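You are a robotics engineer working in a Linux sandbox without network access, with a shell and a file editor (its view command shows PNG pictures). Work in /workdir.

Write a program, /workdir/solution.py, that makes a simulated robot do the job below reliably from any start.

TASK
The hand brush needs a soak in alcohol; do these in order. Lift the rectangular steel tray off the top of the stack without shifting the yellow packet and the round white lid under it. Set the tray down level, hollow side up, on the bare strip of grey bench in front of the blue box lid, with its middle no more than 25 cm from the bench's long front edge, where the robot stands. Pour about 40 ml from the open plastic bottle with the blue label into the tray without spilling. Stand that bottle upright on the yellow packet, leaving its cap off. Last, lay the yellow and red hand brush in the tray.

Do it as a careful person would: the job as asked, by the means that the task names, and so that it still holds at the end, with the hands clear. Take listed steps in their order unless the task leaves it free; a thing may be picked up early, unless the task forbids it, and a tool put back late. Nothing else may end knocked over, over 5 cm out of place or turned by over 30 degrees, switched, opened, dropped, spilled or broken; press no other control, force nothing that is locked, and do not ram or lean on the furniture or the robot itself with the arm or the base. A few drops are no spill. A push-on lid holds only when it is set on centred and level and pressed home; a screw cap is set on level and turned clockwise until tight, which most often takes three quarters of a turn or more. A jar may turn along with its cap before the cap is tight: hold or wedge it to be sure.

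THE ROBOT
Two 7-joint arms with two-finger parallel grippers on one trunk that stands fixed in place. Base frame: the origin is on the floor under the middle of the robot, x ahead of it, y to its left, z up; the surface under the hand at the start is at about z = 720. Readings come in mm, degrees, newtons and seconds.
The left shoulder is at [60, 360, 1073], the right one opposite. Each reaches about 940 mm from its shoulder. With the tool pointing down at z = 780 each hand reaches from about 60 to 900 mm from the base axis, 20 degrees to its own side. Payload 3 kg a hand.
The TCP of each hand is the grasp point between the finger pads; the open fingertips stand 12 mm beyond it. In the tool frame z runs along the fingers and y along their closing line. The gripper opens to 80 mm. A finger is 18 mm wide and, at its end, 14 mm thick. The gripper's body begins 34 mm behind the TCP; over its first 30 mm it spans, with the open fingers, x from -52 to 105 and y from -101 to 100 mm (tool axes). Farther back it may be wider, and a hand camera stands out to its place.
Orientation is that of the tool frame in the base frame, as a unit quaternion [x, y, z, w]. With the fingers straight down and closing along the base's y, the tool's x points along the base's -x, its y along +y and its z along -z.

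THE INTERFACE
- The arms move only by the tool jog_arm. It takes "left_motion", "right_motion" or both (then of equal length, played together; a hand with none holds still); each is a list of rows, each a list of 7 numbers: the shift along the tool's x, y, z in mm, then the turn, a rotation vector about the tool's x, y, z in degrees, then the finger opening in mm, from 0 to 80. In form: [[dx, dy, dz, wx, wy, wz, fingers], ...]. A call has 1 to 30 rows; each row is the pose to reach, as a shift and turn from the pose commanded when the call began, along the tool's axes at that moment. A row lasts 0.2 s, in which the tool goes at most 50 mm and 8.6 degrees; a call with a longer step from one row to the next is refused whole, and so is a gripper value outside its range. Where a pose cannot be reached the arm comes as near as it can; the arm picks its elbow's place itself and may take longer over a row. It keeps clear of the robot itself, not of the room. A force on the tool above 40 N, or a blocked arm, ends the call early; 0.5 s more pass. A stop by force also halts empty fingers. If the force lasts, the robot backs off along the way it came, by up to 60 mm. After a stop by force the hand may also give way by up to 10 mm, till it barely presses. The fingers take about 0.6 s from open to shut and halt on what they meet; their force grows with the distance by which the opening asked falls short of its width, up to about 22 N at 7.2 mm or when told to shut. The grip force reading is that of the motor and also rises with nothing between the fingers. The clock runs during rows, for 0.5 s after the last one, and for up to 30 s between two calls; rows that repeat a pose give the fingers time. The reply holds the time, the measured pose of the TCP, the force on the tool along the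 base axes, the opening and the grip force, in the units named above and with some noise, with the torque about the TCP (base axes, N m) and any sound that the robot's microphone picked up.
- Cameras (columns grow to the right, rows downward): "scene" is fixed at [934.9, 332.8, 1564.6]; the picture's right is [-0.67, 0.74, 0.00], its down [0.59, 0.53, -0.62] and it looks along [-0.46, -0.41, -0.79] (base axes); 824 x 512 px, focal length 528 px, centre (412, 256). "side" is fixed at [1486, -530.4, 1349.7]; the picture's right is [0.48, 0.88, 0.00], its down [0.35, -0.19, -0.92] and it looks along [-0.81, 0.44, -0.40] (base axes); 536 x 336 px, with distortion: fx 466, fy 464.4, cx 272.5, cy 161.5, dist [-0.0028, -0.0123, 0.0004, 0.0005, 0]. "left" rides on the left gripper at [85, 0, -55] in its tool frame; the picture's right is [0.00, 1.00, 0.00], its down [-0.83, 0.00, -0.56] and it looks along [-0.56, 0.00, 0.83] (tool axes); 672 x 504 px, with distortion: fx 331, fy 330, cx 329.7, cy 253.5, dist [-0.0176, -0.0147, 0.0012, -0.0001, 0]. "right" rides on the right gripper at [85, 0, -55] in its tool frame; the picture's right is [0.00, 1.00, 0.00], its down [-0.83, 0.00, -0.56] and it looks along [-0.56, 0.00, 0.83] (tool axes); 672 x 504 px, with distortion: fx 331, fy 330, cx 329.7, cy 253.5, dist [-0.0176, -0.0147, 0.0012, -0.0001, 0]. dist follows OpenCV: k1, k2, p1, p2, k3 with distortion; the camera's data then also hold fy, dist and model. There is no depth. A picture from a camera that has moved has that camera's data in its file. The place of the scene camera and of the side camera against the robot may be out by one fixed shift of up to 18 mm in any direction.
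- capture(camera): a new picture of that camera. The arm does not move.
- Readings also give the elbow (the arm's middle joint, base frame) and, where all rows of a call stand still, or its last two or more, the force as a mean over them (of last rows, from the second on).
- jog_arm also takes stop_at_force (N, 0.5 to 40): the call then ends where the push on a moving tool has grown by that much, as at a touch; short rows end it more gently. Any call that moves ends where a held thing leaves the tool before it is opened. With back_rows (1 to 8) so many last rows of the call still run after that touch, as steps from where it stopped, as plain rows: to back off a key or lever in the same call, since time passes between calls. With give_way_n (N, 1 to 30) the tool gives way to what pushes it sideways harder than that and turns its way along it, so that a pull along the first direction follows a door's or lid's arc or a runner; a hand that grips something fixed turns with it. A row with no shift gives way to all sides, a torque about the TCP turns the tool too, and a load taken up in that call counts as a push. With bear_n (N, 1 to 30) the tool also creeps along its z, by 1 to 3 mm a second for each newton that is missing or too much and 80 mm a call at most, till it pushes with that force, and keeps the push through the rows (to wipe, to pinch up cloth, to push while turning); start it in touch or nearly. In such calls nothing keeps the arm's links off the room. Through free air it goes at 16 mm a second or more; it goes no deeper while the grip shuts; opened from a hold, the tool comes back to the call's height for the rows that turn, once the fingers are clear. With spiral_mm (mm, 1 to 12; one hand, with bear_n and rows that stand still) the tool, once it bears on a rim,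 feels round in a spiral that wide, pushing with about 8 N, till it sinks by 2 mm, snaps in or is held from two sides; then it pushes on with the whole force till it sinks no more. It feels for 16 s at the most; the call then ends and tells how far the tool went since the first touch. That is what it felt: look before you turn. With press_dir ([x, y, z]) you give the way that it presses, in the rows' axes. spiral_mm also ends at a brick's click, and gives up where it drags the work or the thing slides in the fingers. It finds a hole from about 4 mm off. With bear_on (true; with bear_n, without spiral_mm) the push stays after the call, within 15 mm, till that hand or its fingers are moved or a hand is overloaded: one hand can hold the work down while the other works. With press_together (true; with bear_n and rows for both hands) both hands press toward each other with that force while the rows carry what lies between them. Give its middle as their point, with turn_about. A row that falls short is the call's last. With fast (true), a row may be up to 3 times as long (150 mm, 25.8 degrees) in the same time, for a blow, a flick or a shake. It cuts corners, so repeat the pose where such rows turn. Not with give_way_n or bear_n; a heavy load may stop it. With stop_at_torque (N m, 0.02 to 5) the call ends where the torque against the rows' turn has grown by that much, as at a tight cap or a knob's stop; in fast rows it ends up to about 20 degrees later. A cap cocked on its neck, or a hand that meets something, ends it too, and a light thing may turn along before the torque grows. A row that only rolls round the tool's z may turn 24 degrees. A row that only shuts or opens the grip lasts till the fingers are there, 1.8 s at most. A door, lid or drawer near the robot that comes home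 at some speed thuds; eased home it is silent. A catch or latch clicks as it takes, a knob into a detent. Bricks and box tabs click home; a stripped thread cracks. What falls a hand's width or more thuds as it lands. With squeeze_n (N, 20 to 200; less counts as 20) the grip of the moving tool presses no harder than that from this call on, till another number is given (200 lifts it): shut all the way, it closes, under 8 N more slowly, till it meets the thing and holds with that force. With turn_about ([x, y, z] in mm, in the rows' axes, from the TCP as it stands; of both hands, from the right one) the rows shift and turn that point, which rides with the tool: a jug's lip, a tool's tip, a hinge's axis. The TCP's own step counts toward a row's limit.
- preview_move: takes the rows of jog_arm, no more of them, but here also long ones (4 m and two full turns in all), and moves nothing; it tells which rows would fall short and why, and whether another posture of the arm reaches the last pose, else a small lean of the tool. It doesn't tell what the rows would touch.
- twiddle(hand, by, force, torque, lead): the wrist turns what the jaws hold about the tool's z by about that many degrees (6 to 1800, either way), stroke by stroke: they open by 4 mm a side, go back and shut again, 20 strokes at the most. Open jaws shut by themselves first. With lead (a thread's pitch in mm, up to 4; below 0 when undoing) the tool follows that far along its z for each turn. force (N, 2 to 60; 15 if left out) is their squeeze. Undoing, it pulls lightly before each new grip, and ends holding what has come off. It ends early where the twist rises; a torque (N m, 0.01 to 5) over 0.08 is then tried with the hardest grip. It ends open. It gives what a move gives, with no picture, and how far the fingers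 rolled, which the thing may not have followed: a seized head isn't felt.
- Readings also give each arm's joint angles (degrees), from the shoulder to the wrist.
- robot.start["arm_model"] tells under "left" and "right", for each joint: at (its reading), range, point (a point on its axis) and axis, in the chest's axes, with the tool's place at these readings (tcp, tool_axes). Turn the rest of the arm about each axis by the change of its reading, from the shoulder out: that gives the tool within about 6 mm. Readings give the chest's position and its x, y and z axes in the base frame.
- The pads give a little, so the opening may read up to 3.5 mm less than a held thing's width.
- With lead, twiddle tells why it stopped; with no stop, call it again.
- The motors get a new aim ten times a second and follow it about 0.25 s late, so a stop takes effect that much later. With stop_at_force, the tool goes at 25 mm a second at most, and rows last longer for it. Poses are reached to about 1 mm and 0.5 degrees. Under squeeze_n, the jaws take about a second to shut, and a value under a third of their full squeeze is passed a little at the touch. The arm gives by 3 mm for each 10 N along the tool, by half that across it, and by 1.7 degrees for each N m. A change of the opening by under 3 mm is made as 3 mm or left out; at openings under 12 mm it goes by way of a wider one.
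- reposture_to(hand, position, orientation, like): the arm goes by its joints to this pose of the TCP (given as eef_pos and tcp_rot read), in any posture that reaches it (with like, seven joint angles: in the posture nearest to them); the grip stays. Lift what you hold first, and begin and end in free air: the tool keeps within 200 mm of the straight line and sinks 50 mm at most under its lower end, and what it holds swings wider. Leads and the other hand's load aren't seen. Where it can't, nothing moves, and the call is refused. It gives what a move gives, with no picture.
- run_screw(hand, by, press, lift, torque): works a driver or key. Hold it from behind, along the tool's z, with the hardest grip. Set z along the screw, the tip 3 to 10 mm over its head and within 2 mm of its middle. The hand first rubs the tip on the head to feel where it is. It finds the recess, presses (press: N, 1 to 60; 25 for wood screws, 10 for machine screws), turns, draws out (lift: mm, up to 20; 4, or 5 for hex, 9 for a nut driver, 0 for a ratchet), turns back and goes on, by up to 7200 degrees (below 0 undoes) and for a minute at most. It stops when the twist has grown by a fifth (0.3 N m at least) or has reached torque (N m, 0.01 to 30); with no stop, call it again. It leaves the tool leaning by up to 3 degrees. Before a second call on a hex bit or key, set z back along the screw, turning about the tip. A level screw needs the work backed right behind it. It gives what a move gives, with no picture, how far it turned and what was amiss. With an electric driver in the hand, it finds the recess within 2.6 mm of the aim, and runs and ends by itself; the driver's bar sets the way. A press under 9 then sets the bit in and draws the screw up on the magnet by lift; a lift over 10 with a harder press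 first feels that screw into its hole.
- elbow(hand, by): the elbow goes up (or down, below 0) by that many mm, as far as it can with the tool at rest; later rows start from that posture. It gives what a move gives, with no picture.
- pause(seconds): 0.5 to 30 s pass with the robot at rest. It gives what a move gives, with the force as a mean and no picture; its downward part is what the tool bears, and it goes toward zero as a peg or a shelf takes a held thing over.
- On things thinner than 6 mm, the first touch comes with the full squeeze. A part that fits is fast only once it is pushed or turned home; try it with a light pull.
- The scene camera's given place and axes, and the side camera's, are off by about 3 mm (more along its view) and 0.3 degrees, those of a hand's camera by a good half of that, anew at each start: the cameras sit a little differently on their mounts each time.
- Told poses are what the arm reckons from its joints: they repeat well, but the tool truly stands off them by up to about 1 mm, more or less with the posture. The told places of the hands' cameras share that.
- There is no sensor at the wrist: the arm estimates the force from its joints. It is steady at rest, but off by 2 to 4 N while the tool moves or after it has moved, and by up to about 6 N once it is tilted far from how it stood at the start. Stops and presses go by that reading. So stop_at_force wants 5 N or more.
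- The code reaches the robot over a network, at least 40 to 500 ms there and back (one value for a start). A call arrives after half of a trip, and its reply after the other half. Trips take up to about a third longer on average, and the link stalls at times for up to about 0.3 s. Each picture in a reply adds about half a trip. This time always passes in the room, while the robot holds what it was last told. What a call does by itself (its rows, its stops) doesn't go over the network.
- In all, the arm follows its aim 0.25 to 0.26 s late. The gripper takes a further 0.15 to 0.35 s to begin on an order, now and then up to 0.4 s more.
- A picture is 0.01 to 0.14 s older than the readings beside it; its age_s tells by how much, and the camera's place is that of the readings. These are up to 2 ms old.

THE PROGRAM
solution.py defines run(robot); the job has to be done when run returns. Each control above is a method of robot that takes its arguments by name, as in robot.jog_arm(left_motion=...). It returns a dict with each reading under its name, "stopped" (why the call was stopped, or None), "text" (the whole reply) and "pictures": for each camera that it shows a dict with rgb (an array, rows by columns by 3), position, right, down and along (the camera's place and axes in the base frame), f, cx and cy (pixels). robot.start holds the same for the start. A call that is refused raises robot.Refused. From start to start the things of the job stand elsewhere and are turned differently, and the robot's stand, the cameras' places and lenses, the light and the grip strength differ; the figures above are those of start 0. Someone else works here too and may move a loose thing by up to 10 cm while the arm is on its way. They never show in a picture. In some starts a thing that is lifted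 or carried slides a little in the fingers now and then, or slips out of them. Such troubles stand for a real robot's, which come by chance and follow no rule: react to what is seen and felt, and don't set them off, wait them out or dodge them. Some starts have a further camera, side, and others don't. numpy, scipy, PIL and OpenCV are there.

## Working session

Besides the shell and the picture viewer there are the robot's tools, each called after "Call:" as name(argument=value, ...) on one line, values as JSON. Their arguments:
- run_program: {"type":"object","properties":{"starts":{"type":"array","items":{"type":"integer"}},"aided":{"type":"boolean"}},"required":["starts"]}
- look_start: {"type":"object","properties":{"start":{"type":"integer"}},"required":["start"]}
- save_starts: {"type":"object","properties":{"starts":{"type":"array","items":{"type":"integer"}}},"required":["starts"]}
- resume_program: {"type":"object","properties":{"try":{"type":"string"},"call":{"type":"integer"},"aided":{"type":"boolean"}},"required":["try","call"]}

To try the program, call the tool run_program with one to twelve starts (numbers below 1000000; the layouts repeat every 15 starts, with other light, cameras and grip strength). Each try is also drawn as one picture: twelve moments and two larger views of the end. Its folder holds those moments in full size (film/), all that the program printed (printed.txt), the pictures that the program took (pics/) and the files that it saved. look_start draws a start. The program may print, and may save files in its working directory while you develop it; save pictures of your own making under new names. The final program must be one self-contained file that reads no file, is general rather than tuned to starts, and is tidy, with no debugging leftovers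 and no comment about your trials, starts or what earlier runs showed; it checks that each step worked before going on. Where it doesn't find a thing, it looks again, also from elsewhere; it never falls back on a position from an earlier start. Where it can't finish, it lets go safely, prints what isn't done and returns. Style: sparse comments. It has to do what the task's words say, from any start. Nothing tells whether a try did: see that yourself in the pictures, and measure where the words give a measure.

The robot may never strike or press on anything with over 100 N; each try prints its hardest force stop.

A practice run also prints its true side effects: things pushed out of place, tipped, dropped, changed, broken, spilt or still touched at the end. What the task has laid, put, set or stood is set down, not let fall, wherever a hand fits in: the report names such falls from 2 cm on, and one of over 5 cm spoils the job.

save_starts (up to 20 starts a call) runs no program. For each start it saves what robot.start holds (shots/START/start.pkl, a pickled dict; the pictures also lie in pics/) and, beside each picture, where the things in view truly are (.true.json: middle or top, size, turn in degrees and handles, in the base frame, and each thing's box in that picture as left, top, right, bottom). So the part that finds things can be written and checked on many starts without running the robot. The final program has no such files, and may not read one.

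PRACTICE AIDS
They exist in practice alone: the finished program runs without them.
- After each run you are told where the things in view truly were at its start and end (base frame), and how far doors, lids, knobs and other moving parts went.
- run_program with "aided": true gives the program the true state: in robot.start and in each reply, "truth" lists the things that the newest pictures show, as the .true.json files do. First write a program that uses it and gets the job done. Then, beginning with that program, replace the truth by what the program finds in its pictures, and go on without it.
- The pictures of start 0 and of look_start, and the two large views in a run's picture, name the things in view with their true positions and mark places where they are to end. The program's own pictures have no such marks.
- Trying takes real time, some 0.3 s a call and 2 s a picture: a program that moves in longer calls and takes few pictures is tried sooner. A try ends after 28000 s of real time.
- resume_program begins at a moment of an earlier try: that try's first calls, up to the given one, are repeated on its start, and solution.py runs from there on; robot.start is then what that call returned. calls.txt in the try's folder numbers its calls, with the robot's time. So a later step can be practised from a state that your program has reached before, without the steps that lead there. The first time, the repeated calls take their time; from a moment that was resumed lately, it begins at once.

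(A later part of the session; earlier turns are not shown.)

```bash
    poses = grid(near[0] + span, near[1] + span, heights, np.arange(-180, 0, 10.0))
    score = sum(scan(view, RIM[::4], poses[:, :3], poses[:, 3], 2.2) for view in views)
    fits = [snap(views, lambda x, view, guess: placed(RIM, *tray_pose(x)), [*pose, 0, 0],
                 [3, 3, 3, 3, lean, lean], faint=10)
            for pose in peaks(poses, score, 6, 15) for lean in ((0.5, 6) if len(heights) > 1 else (0.5,))]
    x, fit = max(fits, key=lambda f: f[1])
    return tray_pose(x) if fit > 0.47 else None


def find_bottle(views, near, reach):
    spots = grid(*(c + np.arange(-r, r, 3.0) for c, r in zip(near, reach)), [BENCH])
    score = sum(scan(view, bottle_outline(np.array([350, 0, view.pos[2] - BENCH]))[::3],
                     spots, bearing(view.pos - spots), 1.4) for view in views)
    fits = [snap(views, standing_bottle, spot, [3, 3, 0.5], rounds=3)[0] for spot in peaks(spots, score, 8, 12)]
    best_two = [np.sort([support(view, standing_bottle(foot, view, foot)) for view in views])[-2:] for foot in fits]
    k = np.mean(best_two, 1).argmax()
    return fits[k] if best_two[k].mean() > 0.24 and best_two[k][0] > 0.17 else None


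def find_packet(view, near):
    for points in view.patches(['yellow'], at_height(near, PACKET_TOP - 15), 190, 1.5):
        middle, size, _ = cv2.minAreaRect(points[:, :2].astype(np.float32))
        if 70 < min(size) < 135 and 105 < max(size) < 160:
            return at_height(middle, PACKET_TOP)
    return None


def find_brush(view, near, reach):
    """Middle of the red grip, on the level of near, and the direction of the head."""
    step = max(1.0, reach / 250)
    warm = view.patches(['red', 'yellow'], near, reach, step)
    for red in view.patches(['red'], near, reach, step):
        grip = red.mean(0)
        around, body = np.vstack(warm) - grip, red
        for _ in range(3):
            head = np.linalg.svd(body - body.mean(0), full_matrices=False)[2][0]
            strip = around[(np.abs(around @ np.cross(UP, head)) < 22) & (np.abs(around @ head) < 110)]
            head *= 1 if (strip @ head).sum() > 0 else -1
            body = strip[strip @ head > -60]
        if 450 < len(red) * step ** 2 < 2800 and np.ptp(body @ head) > 110 and len(body) > 1.6 * len(red):
            return grip, head
    return None


def find_front_edge(views, stack):
    """The point of the bench's front edge beside the stack, and the direction across the bench."""
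    edge = line([0, -300, 0], [0, 300, 0], 60)
    poses = grid(stack[0] - np.arange(85, 330, 2.0), [stack[1]], [BENCH], np.arange(-20, 20, 0.5))
    score = np.mean([scan(view, edge, poses[:, :3], poses[:, 3], 2.0) for view in views], 0)
    nearest = poses[score > 0.85 * score.max(), 0].max()
    best = np.argmax(score * (poses[:, 0] > nearest - 12))
    return (poses[best, :3], flat(poses[best, 3])) if score[best] > 0.25 else None


# ---------------------------------------------------------------- the liquid

def level_signs(view, foot, axis=UP):
    """For each of LEVELS on the bottle's far wall: how clearly it gets darker below, and how much it glints."""
    turns = np.arange(-85, 86.0)
    wall = arc(26.9 - WALL, 0, bearing(foot - view.pos) + turns)[:, :3]
    uv = view.project(foot + wall + LEVELS[:, None, None] * axis / axis[2])
    t = np.gradient(uv, axis=1)
    n = np.dstack([-t[..., 1], t[..., 0]]) / (np.linalg.norm(t, axis=2, keepdims=True) + 1e-9)
    n *= np.sign((n * np.gradient(uv, axis=0)).sum(2, keepdims=True))
    darker = np.clip((sample(view.slopes, uv) * n).sum(2), -2, 3)
    rows, columns = np.mgrid[:len(LEVELS), :len(turns)].astype(np.float32)
    step = np.max([cv2.remap(darker, columns, rows + np.float32(slant * turns / 55), cv2.INTER_LINEAR)[:, 30:-30].mean(1)
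                   for slant in range(-6, 7, 2)], 0)
    step = (step - median_filter(step, 49)) * np.where(np.abs(LEVELS - LABEL_TOP) < 2.5, 0.4, 1)

    grey = cv2.GaussianBlur(view.grey, (0, 0), 0.6)
    ground = sample(cv2.morphologyEx(grey, cv2.MORPH_OPEN, np.ones((5, 5), np.uint8)), uv)
    bright = sample(grey, uv) - ground
    unprinted = cv2.erode(ground, np.ones((21, 9), np.uint8)) > 0.75 * np.median(ground)
    glint = gaussian_filter1d((np.clip((bright - 3 * np.median(bright) - 5) / 12, 0, 1) * unprinted).mean(1), 4)
    return np.array([step, np.tanh(np.roll(glint - median_filter(glint, 81), 3) / 0.05)])


def read_level(signs, lowest=26, highest=105):
    """The liquid's level, or None where no height stands out."""
    step, glint = np.mean(signs, 0)
    score = (step + 2 * glint) * ((LEVELS > lowest) & (LEVELS < highest))
    close = np.abs(LEVELS - LEVELS[score.argmax()])
    if score.max() < max(1.0, 1.3 * score[close > 5].max()):
        return None
    return LEVELS[np.argmax((gaussian_filter1d(step, 1.5) + 0.5 * glint) * (close <= 2))]


def tilt_leaving(level):
    """The tilt at which the bottle drains down to this level."""
    z = np.arange(1.5, 150, 0.25)
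    r = np.interp(z, *PROFILE.T) - WALL
    tilts = np.arange(100, 60, -0.5)
    depth = np.clip(((150 - z) / np.tan(np.radians(tilts[:, None])) - r[-1]) / r, -1, 1)
    ml = (r * r * (np.arcsin(depth) + depth * np.sqrt(1 - depth ** 2) + np.pi / 2)).sum(1) * 0.25e-3
    # The flow dies away while the liquid still stands a little above the lip.
    return np.interp(level - 4.3, z[0] + ml / ML_PER_MM, tilts)


# ---------------------------------------------------------------- the arms

class Chain:
    def __init__(self, start, hand):
        model = start['arm_model'][hand]
        chest, origin = np.array(start['chest axes']).T, np.array(start['chest position'])
        self.at = np.array(model['at'])
        self.low, self.high = np.array(model['range']).T
        self.points = np.array(model['point']) @ chest.T + origin
        self.axes = np.array([unit(chest @ axis) for axis in model['axis']])
        self.tcp = chest @ model['tcp'] + origin
        self.R = Rot.from_matrix(chest @ np.array(model['tool_axes']).T).as_matrix()

    def forward(self, q):
        R, shift, points, axes = np.eye(3), np.zeros(3), [], []
        turns = Rot.from_rotvec(self.axes * (q - self.at)[:, None], degrees=True).as_matrix()
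        for point, axis, turn in zip(self.points, self.axes, turns):
            points.append(R @ point + shift)
            axes.append(R @ axis)
            shift = shift + R @ (point - turn @ point)
            R = R @ turn
        return R @ self.tcp + shift, R @ self.R, np.array(points), np.array(axes)

    def solve(self, p, R, rest):
        """Joint angles near rest for this pose, and whether they reach it."""
        q = np.array(rest, float)
        middle, half = (self.low + self.high) / 2, (self.high - self.low) / 2
        for k in range(60):
            tcp, frame, points, axes = self.forward(q)
            error = np.r_[(p - tcp) / 300, Rot.from_matrix(R @ frame.T).as_rotvec()]
            J = np.vstack([np.cross(axes, tcp - points).T / 300, axes.T])
            inverse = J.T @ np.linalg.inv(J @ J.T + 1e-3 * np.eye(6))
            dq = inverse @ error
            if k < 50:
                dq += (np.eye(7) - inverse @ J) @ (0.2 * np.radians(rest - q) - 0.3 * ((q - middle) / half) ** 9)
            q = np.clip(q + np.degrees(dq) * 0.3 / max(0.3, np.abs(dq).max()), self.low, self.high)
        return q, np.abs(error).max() < 5e-3


class Arm:
    def __init__(self, robot, name, rest):
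        self.robot, self.name, self.rest = robot, name, np.array(rest, float)
        self.chain = Chain(robot.start, name)
        self.opening = 80
        self.held_width = 0
        self.camera_error = np.zeros(3)
        self.read(robot.start)

    def read(self, reply):
        self.p = np.array(reply[self.name + '_eef_pos'], float)
        self.R = Rot.from_quat(reply[self.name + '_tcp_rot']).as_matrix()
        self.width = reply[self.name + '_gripper_width']
        self.stopped = reply['stopped']
        if self.held_width and (self.width < 0.4 * self.held_width or 'left the tool' in str(self.stopped)):
            self.held_width = 0
            raise Dropped(f'a thing slipped out of the {self.name} hand')

    def look(self):
        view = View(self.robot.capture(camera=self.name)['pictures'][self.name])
        view.pos += self.camera_error @ view.axes
        view.tool = self.p, self.R
        return view

    def calibrate(self, views):
        """Corrects the camera's place by where the open finger pads show in its pictures."""
        def pads(error, view, guess):
            return placed(OPEN_PADS, view.tool[0] - error @ view.axes, view.tool[1])

        error, fit = snap(views, pads, [0, 0, 0], [2.5] * 3, faint=10)
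        if fit > 0.4:
            self.camera_error += error
            for view in views:
                view.pos += error @ view.axes

    def reaches(self, p, R):
        return self.chain.solve(p, R, self.rest)[1]

    def pause(self, seconds):
        self.read(self.robot.pause(seconds=seconds))

    def follow(self, poses, step=35, turn=7, **guard):
        """Goes through the poses; with a guard, tells whether a touch ended the way."""
        path = [(self.p, self.R)]
        for p, R in poses:
            p0, R0 = path[-1]
            d, w = p - p0, Rot.from_matrix(R0.T @ R).as_rotvec(degrees=True)
            n = math.ceil(max(np.linalg.norm(d) / step, np.linalg.norm(w) / turn, 1))
            path += [(p0 + d * k / n, R0 @ Rot.from_rotvec(w * k / n, degrees=True).as_matrix()) for k in range(1, n + 1)]
        for i in range(1, len(path), 30):
            p0, R0 = path[i - 1]
            rows = [[*(R0.T @ (p - p0)).tolist(), *Rot.from_matrix(R0.T @ R).as_rotvec(degrees=True).tolist(), self.opening]
                    for p, R in path[i:i + 30]]
            self.read(self.robot.jog_arm(**{self.name + '_motion': rows}, **guard))
            if self.stopped:
                break
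        if not guard and np.linalg.norm(self.p - path[-1][0]) > 10:
            raise Failed(f'the {self.name} arm fell short: {self.stopped or "out of reach"}')
        return bool(self.stopped)

    def move(self, p, R=None, **how):
        return self.follow([(np.asarray(p, float), self.R if R is None else R)], **how)

    def travel(self, p, R):
        """Goes through free air by the joints, into an easy posture."""
        q, _ = self.chain.solve(p, R, self.rest)
        self.read(self.robot.reposture_to(hand=self.name, position=np.asarray(p, float).tolist(),
                                          orientation=Rot.from_matrix(R).as_quat().tolist(), like=q.tolist()))

    def lower(self, p, R):
        """Lowers the held thing until it bears, which is expected with the hand at p."""
        for _ in range(2):
            touched = self.move(p - 9 * UP, R, step=1.5, stop_at_force=5)
            if self.p[2] < p[2] + 4:
                break
        return touched

    def set_fingers(self, opening):
        self.opening, self.held_width = opening, 0
        self.follow([(self.p, self.R)] * 3)

    def grasp(self, least, most):
        before = self.opening
        self.set_fingers(0)
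        if least < self.width < most:
            self.held_width = self.width
        else:
            self.set_fingers(before)
        return self.held_width > 0

    def withdraw(self, z):
        self.move(self.p - 40 * self.R[:, 2], step=10)
        self.move(at_height(self.p + [25, 0, 0], max(z, self.p[2])))
        self.opening = 80


class HeldBottle:
    """The bottle's pose in the hand, followed by the hand's camera since it may slide."""

    def __init__(self, arm, foot, heading):
        self.arm = arm
        self.mouth = arm.R.T @ (foot + 150 * UP - arm.p)
        self.axes = arm.R.T @ rot(UP, heading)
        self.slide = np.zeros(5)
        self.readings = []

    def in_hand(self, slide):
        axes = Rot.from_rotvec([0, *slide[3:]], degrees=True).as_matrix() @ self.axes
        return self.mouth + slide[:3] - 150 * axes[:, 2], axes

    def pose(self, slide=None):
        foot, axes = self.in_hand(self.slide if slide is None else slide)
        return self.arm.p + self.arm.R @ foot, self.arm.R @ axes

    def hand_for(self, foot, axes):
        foot_in_hand, axes_in_hand = self.in_hand(self.slide)
        R = axes @ axes_in_hand.T
        return foot - R @ foot_in_hand, R

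    def outline(self, slide, view, guess):
        foot, axes = self.pose(guess)
        return placed(bottle_outline(axes.T @ (view.pos - foot), 75), *self.pose(slide))

    def check(self):
        for spread in (1, 2, 3):
            view = self.arm.look()
            slide, fit = snap([view], self.outline, self.slide, spread * np.array([3, 1, 3, 4, 1]), rounds=4 + spread)
            if fit > 0.24:
                self.readings = [s for s in self.readings[-6:] if np.linalg.norm(s[:3] - slide[:3]) < 0.6] + [slide]
                self.slide = np.median(self.readings, 0)
                return view
        raise Failed('the bottle cannot be made out in the hand')

    def level_signs(self):
        view = self.check()
        foot, axes = self.pose()
        return level_signs(view, foot, axes[:, 2])


# ---------------------------------------------------------------- the job

LEFT_LOOKOUTS = [([400, 60, 1040], downward(0, -12)), ([420, 20, 1000], downward(-90, 12)),
                 ([500, -40, 1070], downward(-45)), ([480, 200, 1070], downward(-10, 5))]
RIGHT_LOOKOUTS = [looking(np.array(eye), target) for eye, target in (
    ([400, -620, 1100], [400, -260, 740]), ([520, -480, 1080], [390, -200, 740]),
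    ([330, -700, 1120], [480, -400, 740]), ([420, -430, 1130], [460, -60, 740]))]
LEFT_PARK = [480, 490, 1020], downward(-90)
RIGHT_PARK = [420, -380, 1000], sideways(100, 15)
POUR_HEADING = 128
CARRY_HEIGHT = PACKET_TOP + 24


class Job:
    def __init__(self, robot):
        self.robot = robot
        self.left = Arm(robot, 'left', [15, 10, 10, 140, 0, 40, 0])
        self.right = Arm(robot, 'right', [-15, 25, 0, 130, 50, 90, 10])
        self.stack = self.goal = self.along = self.edge = self.across = None
        self.tray = self.tray_axes = self.foot = self.bottle = None
        self.signs = []

    def survey(self):
        """Finds the stack, the bottle, the bench's edge and the blue lid, and picks the tray's place."""
        above, views = [], []
        for k, (left, right) in enumerate(zip(LEFT_LOOKOUTS, RIGHT_LOOKOUTS)):
            self.right.travel(*right)
            self.left.travel(*left)
            above.append(self.left.look())
            views += [above[-1], self.right.look()]
            if k == 0:
                continue
            if k == 1:
                self.left.calibrate(views[::2])
                self.right.calibrate(views[1::2])
            tray = find_tray(above[-2:], [430, 20], 230, [PACKET_TOP + RIM_HEIGHT])
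            edge = tray and find_front_edge(views, tray[0])
            self.foot = find_bottle(views[-4:], [450, -230], [260, 420])
            blue = [p for view in views for p in view.patches(['blue'], np.array([700, 100, BENCH]), 500, 5)[:1]]
            lid = max(blue, key=len, default=[])
            if edge and self.foot is not None and len(lid) > 800:
                self.stack = self.tray = tray[0]
                self.edge, self.across = edge
                self.along = np.cross(UP, self.across)
                first, last = np.percentile((lid - self.edge) @ self.along, [1, 99])
                sideways_mm = np.clip((self.stack - self.edge) @ self.along + 215, first + 70, last - 70)
                self.goal = self.edge + 165 * self.across + sideways_mm * self.along + RIM_HEIGHT * UP
                return
        raise Failed('the tray, the bottle, the bench edge and the blue lid were not all found')

    def locate_bottle(self):
        near = [looking(self.foot + offset, self.foot + 50 * UP)
                for offset in ([0, -320, 390], [130, -270, 370], [-90, -290, 400])]
        views = []
        for lookouts, middle, reach in ((near, self.foot[:2], [150, 150]), (RIGHT_LOOKOUTS, [450, -230], [260, 420])):
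            for pose in lookouts:
                if self.right.reaches(*pose):
                    self.right.travel(*pose)
                    views.append(self.right.look())
                    foot = find_bottle(views[-3:], middle, reach) if len(views) > 1 else None
                    if foot is not None:
                        self.foot = foot
                        return
        raise Failed('no standing bottle was found')

    def locate_tray(self):
        heights = np.linspace(BENCH, PACKET_TOP, 3) + RIM_HEIGHT
        for offset, z, heading, reach in (([0, 0], 940, -90, 130), ([50, 30], 1000, -40, 180),
                                          ([30, 90], 1060, -90, 240), ([60, -60], 1060, 0, 240)):
            self.left.move(at_height(np.maximum(self.tray[:2] + offset, [370, -180]), z), downward(heading))
            view = self.left.look()
            found = find_tray([view], self.tray, reach, heights)
            if found:
                self.tray, self.tray_axes = found
                return view
        raise Failed('the tray was not found')

    def tray_grasp(self):
        """A pinch on the tray's wall that keeps clear of bottle and stack, and the hand's pose to set it down."""
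        bottle = np.vstack([arc(27, z, np.arange(0, 360, 20))[:, :3] for z in range(10, 151, 20)]) + self.foot
        stack = np.vstack([arc(r, z, np.arange(0, 360, 10))[:, :3] for r, z in ((78, 12), (65, 42), (35, 42))])
        stack += at_height(self.stack, BENCH)
        turn = wrapped(bearing(self.along) - bearing(self.tray_axes[:, 0]), 180)
        shift = rot(UP, bearing(self.tray_axes[:, 0]) + turn) @ self.tray_axes.T
        options = []
        for wall in (0, 90, 180, 270):
            out, half = flat(wall), 63.5 if wall % 180 == 0 else 43.5
            for heading in (wall - 90, wall + 90):
                p = self.tray + self.tray_axes @ (half * out + 2 * UP)
                R = self.tray_axes @ rot(np.cross(UP, out), 8) @ downward(heading)
                there = self.goal + shift @ (p - self.tray), shift @ R
                gap = min(hand_gap(p, R, 26, bottle) - 15, 4 * hand_gap(p, R, 26, stack), 15)
                wrist = max(abs(wrapped(bearing(-M[:, 0]) + 60)) for M in (R, there[1]))
                cost = 0.04 * wrist + 0.2 * half + (self.tray_axes @ out)[0] - gap
                options.append((cost, (p, R), there))
        for _, here, there in sorted(options, key=lambda option: option[0]):
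            if self.left.reaches(*here) and self.left.reaches(*there):
                return here, there
        raise Failed('the tray is out of reach')

    def carry_tray(self):
        arm = self.left
        (p, R), (goal, goal_R) = self.tray_grasp()
        arm.opening = 26
        arm.follow([(at_height(p, arm.p[2]), R), (p - 45 * R[:, 2], R)])
        seen = find_tray([arm.look()], self.tray, 60, [self.tray[2]])
        if not seen or apart(seen[0], self.tray) > 5:
            return False
        arm.move(p, R, step=10)
        if not arm.grasp(0.9, 6):
            return False
        z = PACKET_TOP + RIM_HEIGHT + 30
        held = arm.R.T @ (self.tray - arm.p)
        try:
            arm.move(at_height(p, z), R, step=6)
            arm.move(at_height(goal, z), goal_R, step=20, turn=4)
            arm.move(goal + 16 * UP, goal_R, step=10)
            arm.lower(goal, goal_R)
            return True
        except Dropped:
            return False
        finally:
            self.tray = arm.p + arm.R @ held

    def shift_tray(self):
        self.survey()
        set_down = False
        for _ in range(6):
            view = self.locate_tray()
            level = abs(self.tray[2] - self.goal[2]) < 7 and tilt_of(self.tray_axes) < 5
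            if set_down and level and apart(self.tray, self.goal) < 30:
                packet = find_packet(view, self.stack)
                self.stack = self.stack if packet is None else packet
                self.left.move(*LEFT_PARK)
                return
            if self.tray[2] > PACKET_TOP + 10 and tilt_of(self.tray_axes) < 5 and apart(self.tray, self.stack) > 40:
                self.stack = self.tray
            if snap([self.right.look()], standing_bottle, self.foot, [3, 3, 1])[1] < 0.2:
                self.locate_bottle()
                self.right.travel(*RIGHT_LOOKOUTS[0])
            set_down = self.carry_tray()
            self.left.set_fingers(24)
            self.left.withdraw(900)
        raise Failed('the tray did not come to lie level at its place')

    def approach_bottle(self, heading):
        """Closes in on the bottle, looking on the way; tells whether it ended between the fingers."""
        arm, R, views, way = self.right, sideways(heading, 15), [], []
        for back, z, step in ((153, 218, 35), (153, 118, 35), (113, 113, 20), (63, 93, 20), (3, 88, 10)):
            way.append((at_height(self.foot, BENCH + z) - back * flat(heading), R))
            arm.move(*way[-1], step=step)
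            views.append(arm.look())
            foot, _ = snap(views, standing_bottle, self.foot, [3, 3, 1])
            if support(views[-1], standing_bottle(foot, views[-1], foot)) < 0.24:
                break
            self.foot = foot
        else:
            if arm.grasp(47, 58):
                self.signs = [level_signs(view, self.foot) for view in views]
                return True
        arm.follow(way[::-1], step=20)
        return False

    def take_bottle(self):
        for _ in range(5):
            heading = np.interp((self.foot - self.edge) @ self.across, [10, 160, 240, 330], [112, 90, 72, 45])
            heading += bearing(self.across)
            if self.approach_bottle(heading):
                self.bottle = HeldBottle(self.right, self.foot, heading)
                self.bottle.check()
                self.right.move(self.right.p + 15 * UP, step=5)
                self.right.move(*self.bottle.hand_for(at_height(self.foot, CARRY_HEIGHT), rot(UP, heading)), step=12)
                return
            self.locate_bottle()
        raise Failed('the bottle could not be gripped')

    def carry_bottle(self, foot, heading):
        self.right.move(*self.bottle.hand_for(foot, rot(UP, heading)), step=22, turn=4)

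    def watch_tray(self):
        """Looks for the tray on the bench from the parked left hand; tells how far it has moved."""
        for offset in ([0, 0, 0], [70, -20, 30], [-50, -30, 40]):
            if any(offset):
                self.left.move(np.add(LEFT_PARK[0], offset), LEFT_PARK[1])
            found = find_tray([self.left.look()], self.tray, 130, [BENCH + RIM_HEIGHT])
            if found:
                moved = apart(found[0], self.tray)
                self.tray, self.tray_axes = found
                return moved
        raise Failed('the tray is not where it was set down')

    def pouring(self, tilt):
        """The hand's pose with the bottle at this tilt and its lip low over the tray."""
        ahead = flat(POUR_HEADING)
        axes = rot(UP, POUR_HEADING) @ rot([0, 1, 0], tilt)
        floor = 24 if apart(self.tray - 155 * ahead, self.stack) > 110 else 50
        t = math.radians(tilt)
        z = max(150 * math.cos(t) + 13 * math.sin(t) + floor, 42) + 0.7 * max(0, 60 - tilt)
        lip = at_height(self.tray, BENCH + z) - 5 * ahead
        return self.bottle.hand_for(lip - axes @ [14, 0, 150], axes)

    def tilt_now(self):
        self.bottle.check()
        axis = self.bottle.pose()[1][:, 2]
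        return math.degrees(math.atan2(axis @ flat(POUR_HEADING), axis[2]))

    def tip(self, start, end, pace):
        tilts = np.linspace(start, end, math.ceil(abs(end - start) / pace) + 1)
        self.right.follow([self.pouring(t) for t in tilts[1:]] + [self.pouring(end)], step=20, turn=4.5)

    def drain(self, goal):
        """Tips the bottle to the goal tilt, by what the camera shows, lets it run out and rights it."""
        tilt = self.tilt_now()
        for stage in (25, goal - 36):
            self.tip(tilt, stage, 4)
            tilt = self.tilt_now()
        if self.watch_tray() > 5:
            self.right.move(*self.pouring(tilt), step=12)
        drained = False
        for _ in range(25):
            short = goal - tilt
            if short < 0.15 and drained:
                break
            drained = short < 0.15
            if drained:
                self.right.pause(5)
            elif short > 14:
                self.tip(tilt, tilt + min(short - 12, 12), 2)
            else:
                self.tip(tilt, tilt + min(2, 0.85 * short + 0.05), 0.4)
            tilt = self.tilt_now()
        self.tip(tilt, 0, 3.7)

    def settled_signs(self):
        self.bottle.check()
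        self.right.move(*self.pouring(0), step=10, turn=2)
        self.right.pause(3)
        return [self.bottle.level_signs() for _ in range(2)]

    def pour(self):
        for _ in range(3):
            self.take_bottle()
            try:
                self.watch_tray()
                self.right.move(*self.pouring(0), step=22, turn=4)
                break
            except Dropped:
                self.lose_bottle()
        else:
            raise Failed('the bottle keeps slipping')
        for _ in range(4):
            self.signs += self.settled_signs()
            before = read_level(self.signs)
            if before is not None:
                break
        else:
            raise Failed('the level in the bottle cannot be read')
        wanted = before - DOSE_ML / ML_PER_MM
        goal = tilt_leaving(wanted)
        for _ in range(3):
            self.drain(goal)
            after = read_level(self.settled_signs(), wanted - 12, before + 3)
            if after is None or (after - wanted) * ML_PER_MM < 8:
                break
            goal += min(1.0, tilt_leaving(wanted) - tilt_leaving(after))
        else:
            raise Failed('too little ran out of the bottle')
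        print(f'Poured about {DOSE_ML if after is None else (before - after) * ML_PER_MM:.0f} ml.')

    def lose_bottle(self):
        arm = self.right
        self.foot, self.bottle = at_height(self.bottle.pose()[0], BENCH), None
        arm.set_fingers(80)
        arm.move(arm.p + 130 * UP)
        self.locate_bottle()

    def set_bottle_down(self, spot, heading):
        """Stands the bottle on the spot and backs off; gives the pictures taken on the way."""
        arm, upright = self.right, rot(UP, heading)
        self.bottle.check()
        arm.move(*self.bottle.hand_for(spot + 9 * UP, upright), step=8, turn=2)
        self.bottle.check()
        arm.lower(*self.bottle.hand_for(spot, upright))
        arm.set_fingers(80)
        self.bottle, p, views = None, arm.p, []
        for back, up in ((60, 5), (110, 25), (150, 30)):
            arm.move(p - back * flat(heading) + up * UP, step=15)
            views.append(arm.look())
        return views

    def stand_bottle(self):
        spot = at_height(self.stack, PACKET_TOP)
        for offset in ([0, 0, 0], [0, 0, 0], [60, -60, 20], [-40, -90, 30], [0, -120, 40]):
            self.carry_bottle(spot + 26 * UP, 110)
            if any(offset):
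                self.left.move(np.add(LEFT_PARK[0], offset), LEFT_PARK[1])
            packet = find_packet(self.left.look(), spot)
            if packet is not None and apart(packet, spot) < 12:
                break
            spot = spot if packet is None else packet
        else:
            raise Failed('the yellow packet was not found')
        views = self.set_bottle_down(spot, 110)
        foot, fit = snap(views, standing_bottle, spot, [4, 4, 1])
        self.right.move(*RIGHT_PARK)
        if fit < 0.22 or apart(foot, spot) > 15:
            raise Failed('the bottle is not seen upright on the packet')

    def locate_brush(self, near):
        """The brush's grip and head direction, and the view that shows them."""
        arm = self.left
        for lookout in (None, ([560, 180, 1060], downward(-10, 5)), ([480, 300, 1070], downward(-60)),
                        ([640, 60, 1040], downward(-30))):
            if lookout:
                arm.travel(*lookout)
                found = find_brush(arm.look(), np.array([650, 150, BENCH + BRUSH_GRIP_HEIGHT]), 450)
                near = found and found[0]
            if near is None:
                continue
            poses = [(at_height(near + [dx, -15, 0], 925), downward(-10)) for dx in (-35, 20, -90, -140)]
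            for pose in [pose for pose in poses if pose[0][0] > 370 and arm.reaches(*pose)][:1]:
                arm.travel(*pose)
                view = arm.look()
                found = find_brush(view, at_height(near, BENCH + BRUSH_GRIP_HEIGHT), 220)
                if found:
                    return *found, view
        raise Failed('the brush was not found')

    def brush_grasp(self, grip, head):
        """The hand's pose on the brush, leaning toward the shoulder, and the brush's way in the tray."""
        p = grip + 14 * head + 4 * UP
        away = np.cross(head, -UP) @ (p - self.left.chain.points[1])
        lengthwise = self.tray_axes[:, 0] * -np.sign(self.tray_axes[1, 0])
        for lean in ((15, 26) if abs(away) > 480 else (0, 15, 26)):
            for way in sorted((1, -1), key=lambda s: abs(wrapped(bearing(s * head) + 50))):
                R = rot(head, lean * np.sign(away)) @ downward(bearing(way * head), 7)
                if self.left.reaches(p, R):
                    return p, R, flat(bearing(way * lengthwise))
        raise Failed('the brush is out of reach')

    def take_brush(self, grip, head, first):
        """Closes in on the brush and grips it; gives its grip's middle, its way and its way in the tray."""
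        arm = self.left
        for back, opening in ((120, 80), (45, 46)):
            p, R, _ = self.brush_grasp(grip, head)
            arm.opening = opening
            arm.move(p - back * R[:, 2], R, step=25)
            view = arm.look()
            found = find_brush(view, grip, 160)
            if not found:
                return None
            rays = np.array([(point - v.pos) / (point - v.pos)[2] for point, v in ((grip, first), (found[0], view))])
            split = rays[0] - rays[1]
            rise = split @ (found[0] - grip) / (split @ split + 0.02)
            rise = np.clip(rise, BENCH + 12 - grip[2], 60) if abs(rise) > 5 else 0
            grip, before = found[0] + rise * rays[1], grip + rise * rays[0]
            if apart(grip, before) > 8 or found[1] @ head < 0.97:
                return None
            head = found[1]
        p, R, lengthwise = self.brush_grasp(grip, head)
        arm.move(p, R, step=6, stop_at_force=12)
        return (grip, head, lengthwise) if arm.grasp(8, 40) else None

    def carry_brush(self, grip, head, lengthwise):
        arm = self.left
        turn = rot(UP, bearing(lengthwise) - bearing(head))
        goal = at_height(self.tray, BENCH + BRUSH_GRIP_HEIGHT + 5) - 54 * lengthwise + turn @ (arm.p - grip)
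        R = turn @ arm.R
        arm.move(arm.p + 20 * UP, step=6)
        arm.move(arm.p - 80 * arm.R[:, 2], step=15)
        arm.move(at_height(goal, arm.p[2]), R, step=25)
        arm.move(goal + 14 * UP, R, step=15)
        arm.lower(goal, R)

    def brush_in_tray(self):
        self.left.move(at_height(self.tray + [0, 30, 0], 930), downward(-90))
        found = find_brush(self.left.look(), self.tray + 8 * UP, 160)
        if not found:
            return False
        grip, head = found
        middle, tip = (np.abs((grip + d * head - self.tray) @ self.tray_axes) for d in (30, 105))
        return max(middle[0] / 45, middle[1] / 25, tip[0] / 62, tip[1] / 32) < 1

    def lay_brush(self):
        arm, near = self.left, None
        self.watch_tray()
        for _ in range(6):
            grip, head, view = self.locate_brush(near)
            held, near = self.take_brush(grip, head, view), grip
            if held:
                try:
                    self.carry_brush(*held)
                except Dropped:
                    held = None
                near = arm.p
                arm.set_fingers(44)
            arm.withdraw(900)
            if held and self.brush_in_tray():
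                arm.move(*LEFT_PARK)
                return
        raise Failed('the brush did not come to lie in the tray')

    def let_go(self):
        """Sets down whatever is still held."""
        if self.right.held_width:
            foot, axes = self.bottle.pose()
            if tilt_of(axes) > 15:
                self.tip(tilt_of(axes), 0, 3.7)
            heading = bearing(self.bottle.pose()[1][:, 0])
            self.carry_bottle(at_height(self.foot, CARRY_HEIGHT), 90)
            self.set_bottle_down(at_height(self.foot, BENCH), 90)
        if self.left.held_width:
            self.left.move(at_height(self.left.p, BENCH + 14), step=3, stop_at_force=6)
            self.left.set_fingers(self.left.width + 18)
            self.left.withdraw(900)


def run(robot):
    job = Job(robot)
    steps = [('move the tray from the stack to the bench', job.shift_tray), ('pour the alcohol', job.pour),
             ('stand the bottle on the packet', job.stand_bottle), ('lay the brush in the tray', job.lay_brush)]
    for k, (_, step) in enumerate(steps):
        try:
            step()
        except (Failed, robot.Refused) as reason:
            print(f'Stopped: {reason}. Not done: {"; ".join(name for name, _ in steps[k:])}.')
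            try:
                job.let_go()
            except (Failed, robot.Refused) as trouble:
                print(f'Could not set everything down: {trouble}.')
            return
    print('All steps are done.')
E
cat > src/debug.py <<'E'


import json as _json, os as _os, pickle as _pickle, sys as _sys
_log = open('dbg.txt', 'a')
def _say(*a):
    print(*a, file=_log, flush=True)
def _fmt(x):
    if isinstance(x, (tuple, list)): return '(' + ', '.join(_fmt(y) for y in x) + ')'
    if isinstance(x, np.ndarray):
        if x.shape == (3, 3): return 'R%s' % np.round(Rot.from_matrix(x).as_euler('ZYX', degrees=True), 1).tolist()
        return str(np.round(x, 2).tolist()) if x.size < 8 else 'arr'
    if isinstance(x, float): return '%.2f' % x
    return 'view' if isinstance(x, View) else str(x)
def _wrap(owner, name):
    f = getattr(owner, name) if not isinstance(owner, dict) else owner[name]
    def g(*a, **k):
        r = f(*a, **k)
        _say('  >', name, _fmt(r))
        return r
    owner.__setitem__(name, g) if isinstance(owner, dict) else setattr(owner, name, g)
for _n in ('find_tray', 'find_bottle', 'find_packet', 'find_brush', 'find_front_edge', 'read_level', 'tilt_leaving'): _wrap(globals(), _n)
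for _n in ('tray_grasp', 'carry_tray', 'approach_bottle', 'take_brush', 'brush_in_tray', 'tilt_now', 'watch_tray'): _wrap(Job, _n)
_snap = snap
def snap(*a, **k):
    r = _snap(*a, **k)
    who = _sys._getframe(1).f_code.co_name
    if who not in ('<listcomp>', 'find_tray', 'find_bottle'): _say('    snap', who, _fmt(r))
    else: _fits.append(round(float(r[1]), 2))
    return r
_fits = []
_read = Arm.read
def _read2(self, reply):
    n = self.name
    if _fits: _say('    fits', sorted(_fits)[::-1][:5]); _fits.clear()
    who = [f for f in (_sys._getframe(i).f_code.co_name for i in range(1, 5)) if f not in ('follow', 'move')][0]
    _say(f"{reply['time']:.0f} {n[0]} {who} {np.round(reply[n + '_eef_pos']).astype(int).tolist()} q={np.round(reply[n + '_joint angles']).astype(int).tolist()} w={reply[n + '_gripper_width']:.1f}", str(reply['stopped'] or '')[:90])
    _read(self, reply)
Arm.read = _read2
_look = Arm.look
_shots = []
def _look2(self):
    v = _look(self)
    who = [_sys._getframe(i).f_code.co_name for i in range(1, 4)]
    _shots.append(dict(who=who, hand=self.name, pos=v.pos.tolist(), p=self.p.tolist(), R=self.R.tolist()))
    _json.dump(_shots, open('shots.json', 'w'))
    _say('    pic', len(_shots), self.name)
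    return v
Arm.look = _look2
_ls = level_signs
_walls = []
def level_signs(view, foot, axis=UP):
    wall = arc(26.9 - WALL, 0, bearing(foot - view.pos) + np.arange(-85, 86.0))[:, :3]
    g = sample(view.grey, view.project(foot + wall + LEVELS[::-2, None, None] * axis / axis[2]))
    s = _ls(view, foot, axis)
    _walls.append((np.clip((g - np.median(g)) * 4 + 128, 0, 255).astype(np.uint8), s, _sys._getframe(2).f_code.co_name))
    _pickle.dump(_walls, open('walls.pkl', 'wb'))
    return s
_sbd = Job.set_bottle_down
def _sbd2(self, spot, heading):
    views = _sbd(self, spot, heading)
    foot, fit = _snap(views, standing_bottle, spot, [4, 4, 1])
    _say('FINAL LEVEL', end_level := read_level([level_signs(v, foot) for v in views]))
    return views
Job.set_bottle_down = _sbd2
E
cat > build.sh <<'E'
#!/bin/sh
cd /workdir
if [ "$1" = final ]; then cp src/main.py solution.py; else cat src/main.py src/debug.py $1 > solution.py; fi
python3 -m pyflakes src/main.py 2>/dev/null; python3 -c "import ast;ast.parse(open('solution.py').read())"
E
chmod +x build.sh; ./build.sh
cat > /tmp/t.py <<'E'
import sys,json,glob,os,time
exec(open('/workdir/src/main.py').read())
T={};exec(open('/workdir/dev/tools.py').read(),T)
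def cl(f):
    o=T['cload'](f);v=View(T['loadpic'](f));v.pos=o.pos;return v
for r in T['RUNS']:
    s=T['shots'](r);V={t:cl(s[t][-1][0]) for t in ('L1','L2','R1','R2','T1','T2','T6','H1')};tr=s['L2'][0][1]
    t0=time.time()
    c=np.array(tr['tray']['centre'])+[0,0,8];foot=np.array(tr['bottle']['centre'])-[0,0,75]
    views=[V[t] for t in ('L1','R1','L2','R2')]
    a=find_tray(views[::2],[430,20],230,[779]);e=find_front_edge(views,c);b=find_bottle(views,[450,-230],[260,420])
    blue=[p for view in views for p in view.patches(['blue'], np.array([700, 100, BENCH]), 500, 5)[:1]];lid=max(blue,key=len)
    t1=time.time()
    a1=find_tray([V['T1']],c,130,[737,758,779]);a2=find_tray([V['T2']],c,60,[779])
    print(r[-2:],a and np.round(a[0]-c,1),e[0][0]-c[0],np.round(b-foot,1),[round(support(v,standing_bottle(b,v,b)),2) for v in views],len(lid),np.percentile(lid[:,1]-c[1],[1,99]),a1 and np.round(a1[0]-c,1),a2 and np.round(a2[0]-c,1),round(t1-t0,1),round(time.time()-t1,1))
E
python3 /tmp/t.py
```

```text
t0 [-0.9 -0.5  0.8] -141.0 [-0.5 -0.2  0.1] [0.14, 0.29, 0.34, 0.56] 4408 [-90. 490.] [-1.4 -0.3  1.1] [-1.6 -0.7  0.7] 3.9 0.8
t1 [ 0.1  1.  -1.2] -141.0 [-0.2  1.1 -1.1] [0.31, 0.38, 0.4, 0.38] 3162 [-90. 360.] [-0.3  1.2 -0. ] [-0.2  1.3 -0.5] 4.0 0.8
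t3 [-0.4 -1.  -0.6] -141.0 [-1.1  2.1  0.4] [0.02, 0.38, 0.41, 0.4] 4438 [-90. 490.] [-0.4 -1.  -0.6] [-0.7 -0.5 -0.2] 4.2 0.9
t4 [ 0.6 -1.1 -0.2] -141.0 [-0.5  1.1  0.4] [0.17, 0.34, 0.29, 0.3] 4402 [-90. 485.] [0.1 0.  0.3] [ 0.1 -0.1  0.3] 4.0 0.9
t5 [-0.2 -0.2  1.2] -141.0 [-0.7  2.1 -0.5] [0.0, 0.34, 0.13, 0.34] 4402 [-85. 490.] [-0.2 -0.1  1.4] [-1.1  0.3  0.7] 4.1 0.8
t6 [1.5 0.8 0.5] -137.0 [ 1.6  0.3 -1.8] [0.36, 0.33, 0.34, 0.23] 4434 [-90. 490.] [ 0.6 -0.   0.6] [ 0.8  1.  -0. ] 3.9 0.8
t7 [ 0.3 -1.   0.6] -139.0 [-0.3 -1.4 -1.7] [0.33, 0.45, 0.28, 0.4] 4406 [-90. 485.] [ 0.2 -0.8  0.9] [ 0.1 -0.4  0.2] 4.0 0.8
t8 [ 1.6 -0.2 -1.9] -141.0 [-1.3  0.6 -1.5] [0.06, 0.39, 0.17, 0.41] 3136 [-90. 360.] [ 0.9  0.1 -0.2] [-0.2 -0.4  0.5] 4.0 0.8
t9 [-0.9  0.7 -1.9] -143.0 [-1.5  2.1  0. ] [0.03, 0.45, 0.12, 0.35] 3130 [-90. 360.] [-0.7  1.  -0. ] [-0.6  1.   0. ] 3.8 0.8
10 [-0.4  0.6  0.5] -139.0 [ 0.8  1.3 -0.1] [0.0, 0.38, 0.16, 0.34] 4362 [-90. 490.] [-0.6  0.8  1. ] [-0.6  0.8 -0. ] 4.1 0.8
11 [ 0.1 -0.5 -1.7] -141.0 [-0.2 -1.4  0.1] [0.0, 0.35, 0.4, 0.46] 4345 [-90. 490.] [0.3 0.2 0.4] [0.3 0.7 0.5] 4.2 0.8
12 [-0.2 -0.2 -1.3] -139.0 [0.8 2.  0.6] [0.06, 0.35, 0.14, 0.37] 4267 [-85. 490.] [-0.   0.2 -0.4] [-0.2  0.7 -0.1] 4.0 0.9
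13 [-0.7 -0.4 -0.2] -139.0 [-2.1  0.2 -2.4] [0.0, 0.29, 0.33, 0.23] 4385 [-90. 490.] [-1.1 -0.1  0.4] [-0.8  0.1  0.2] 4.1 0.8
```

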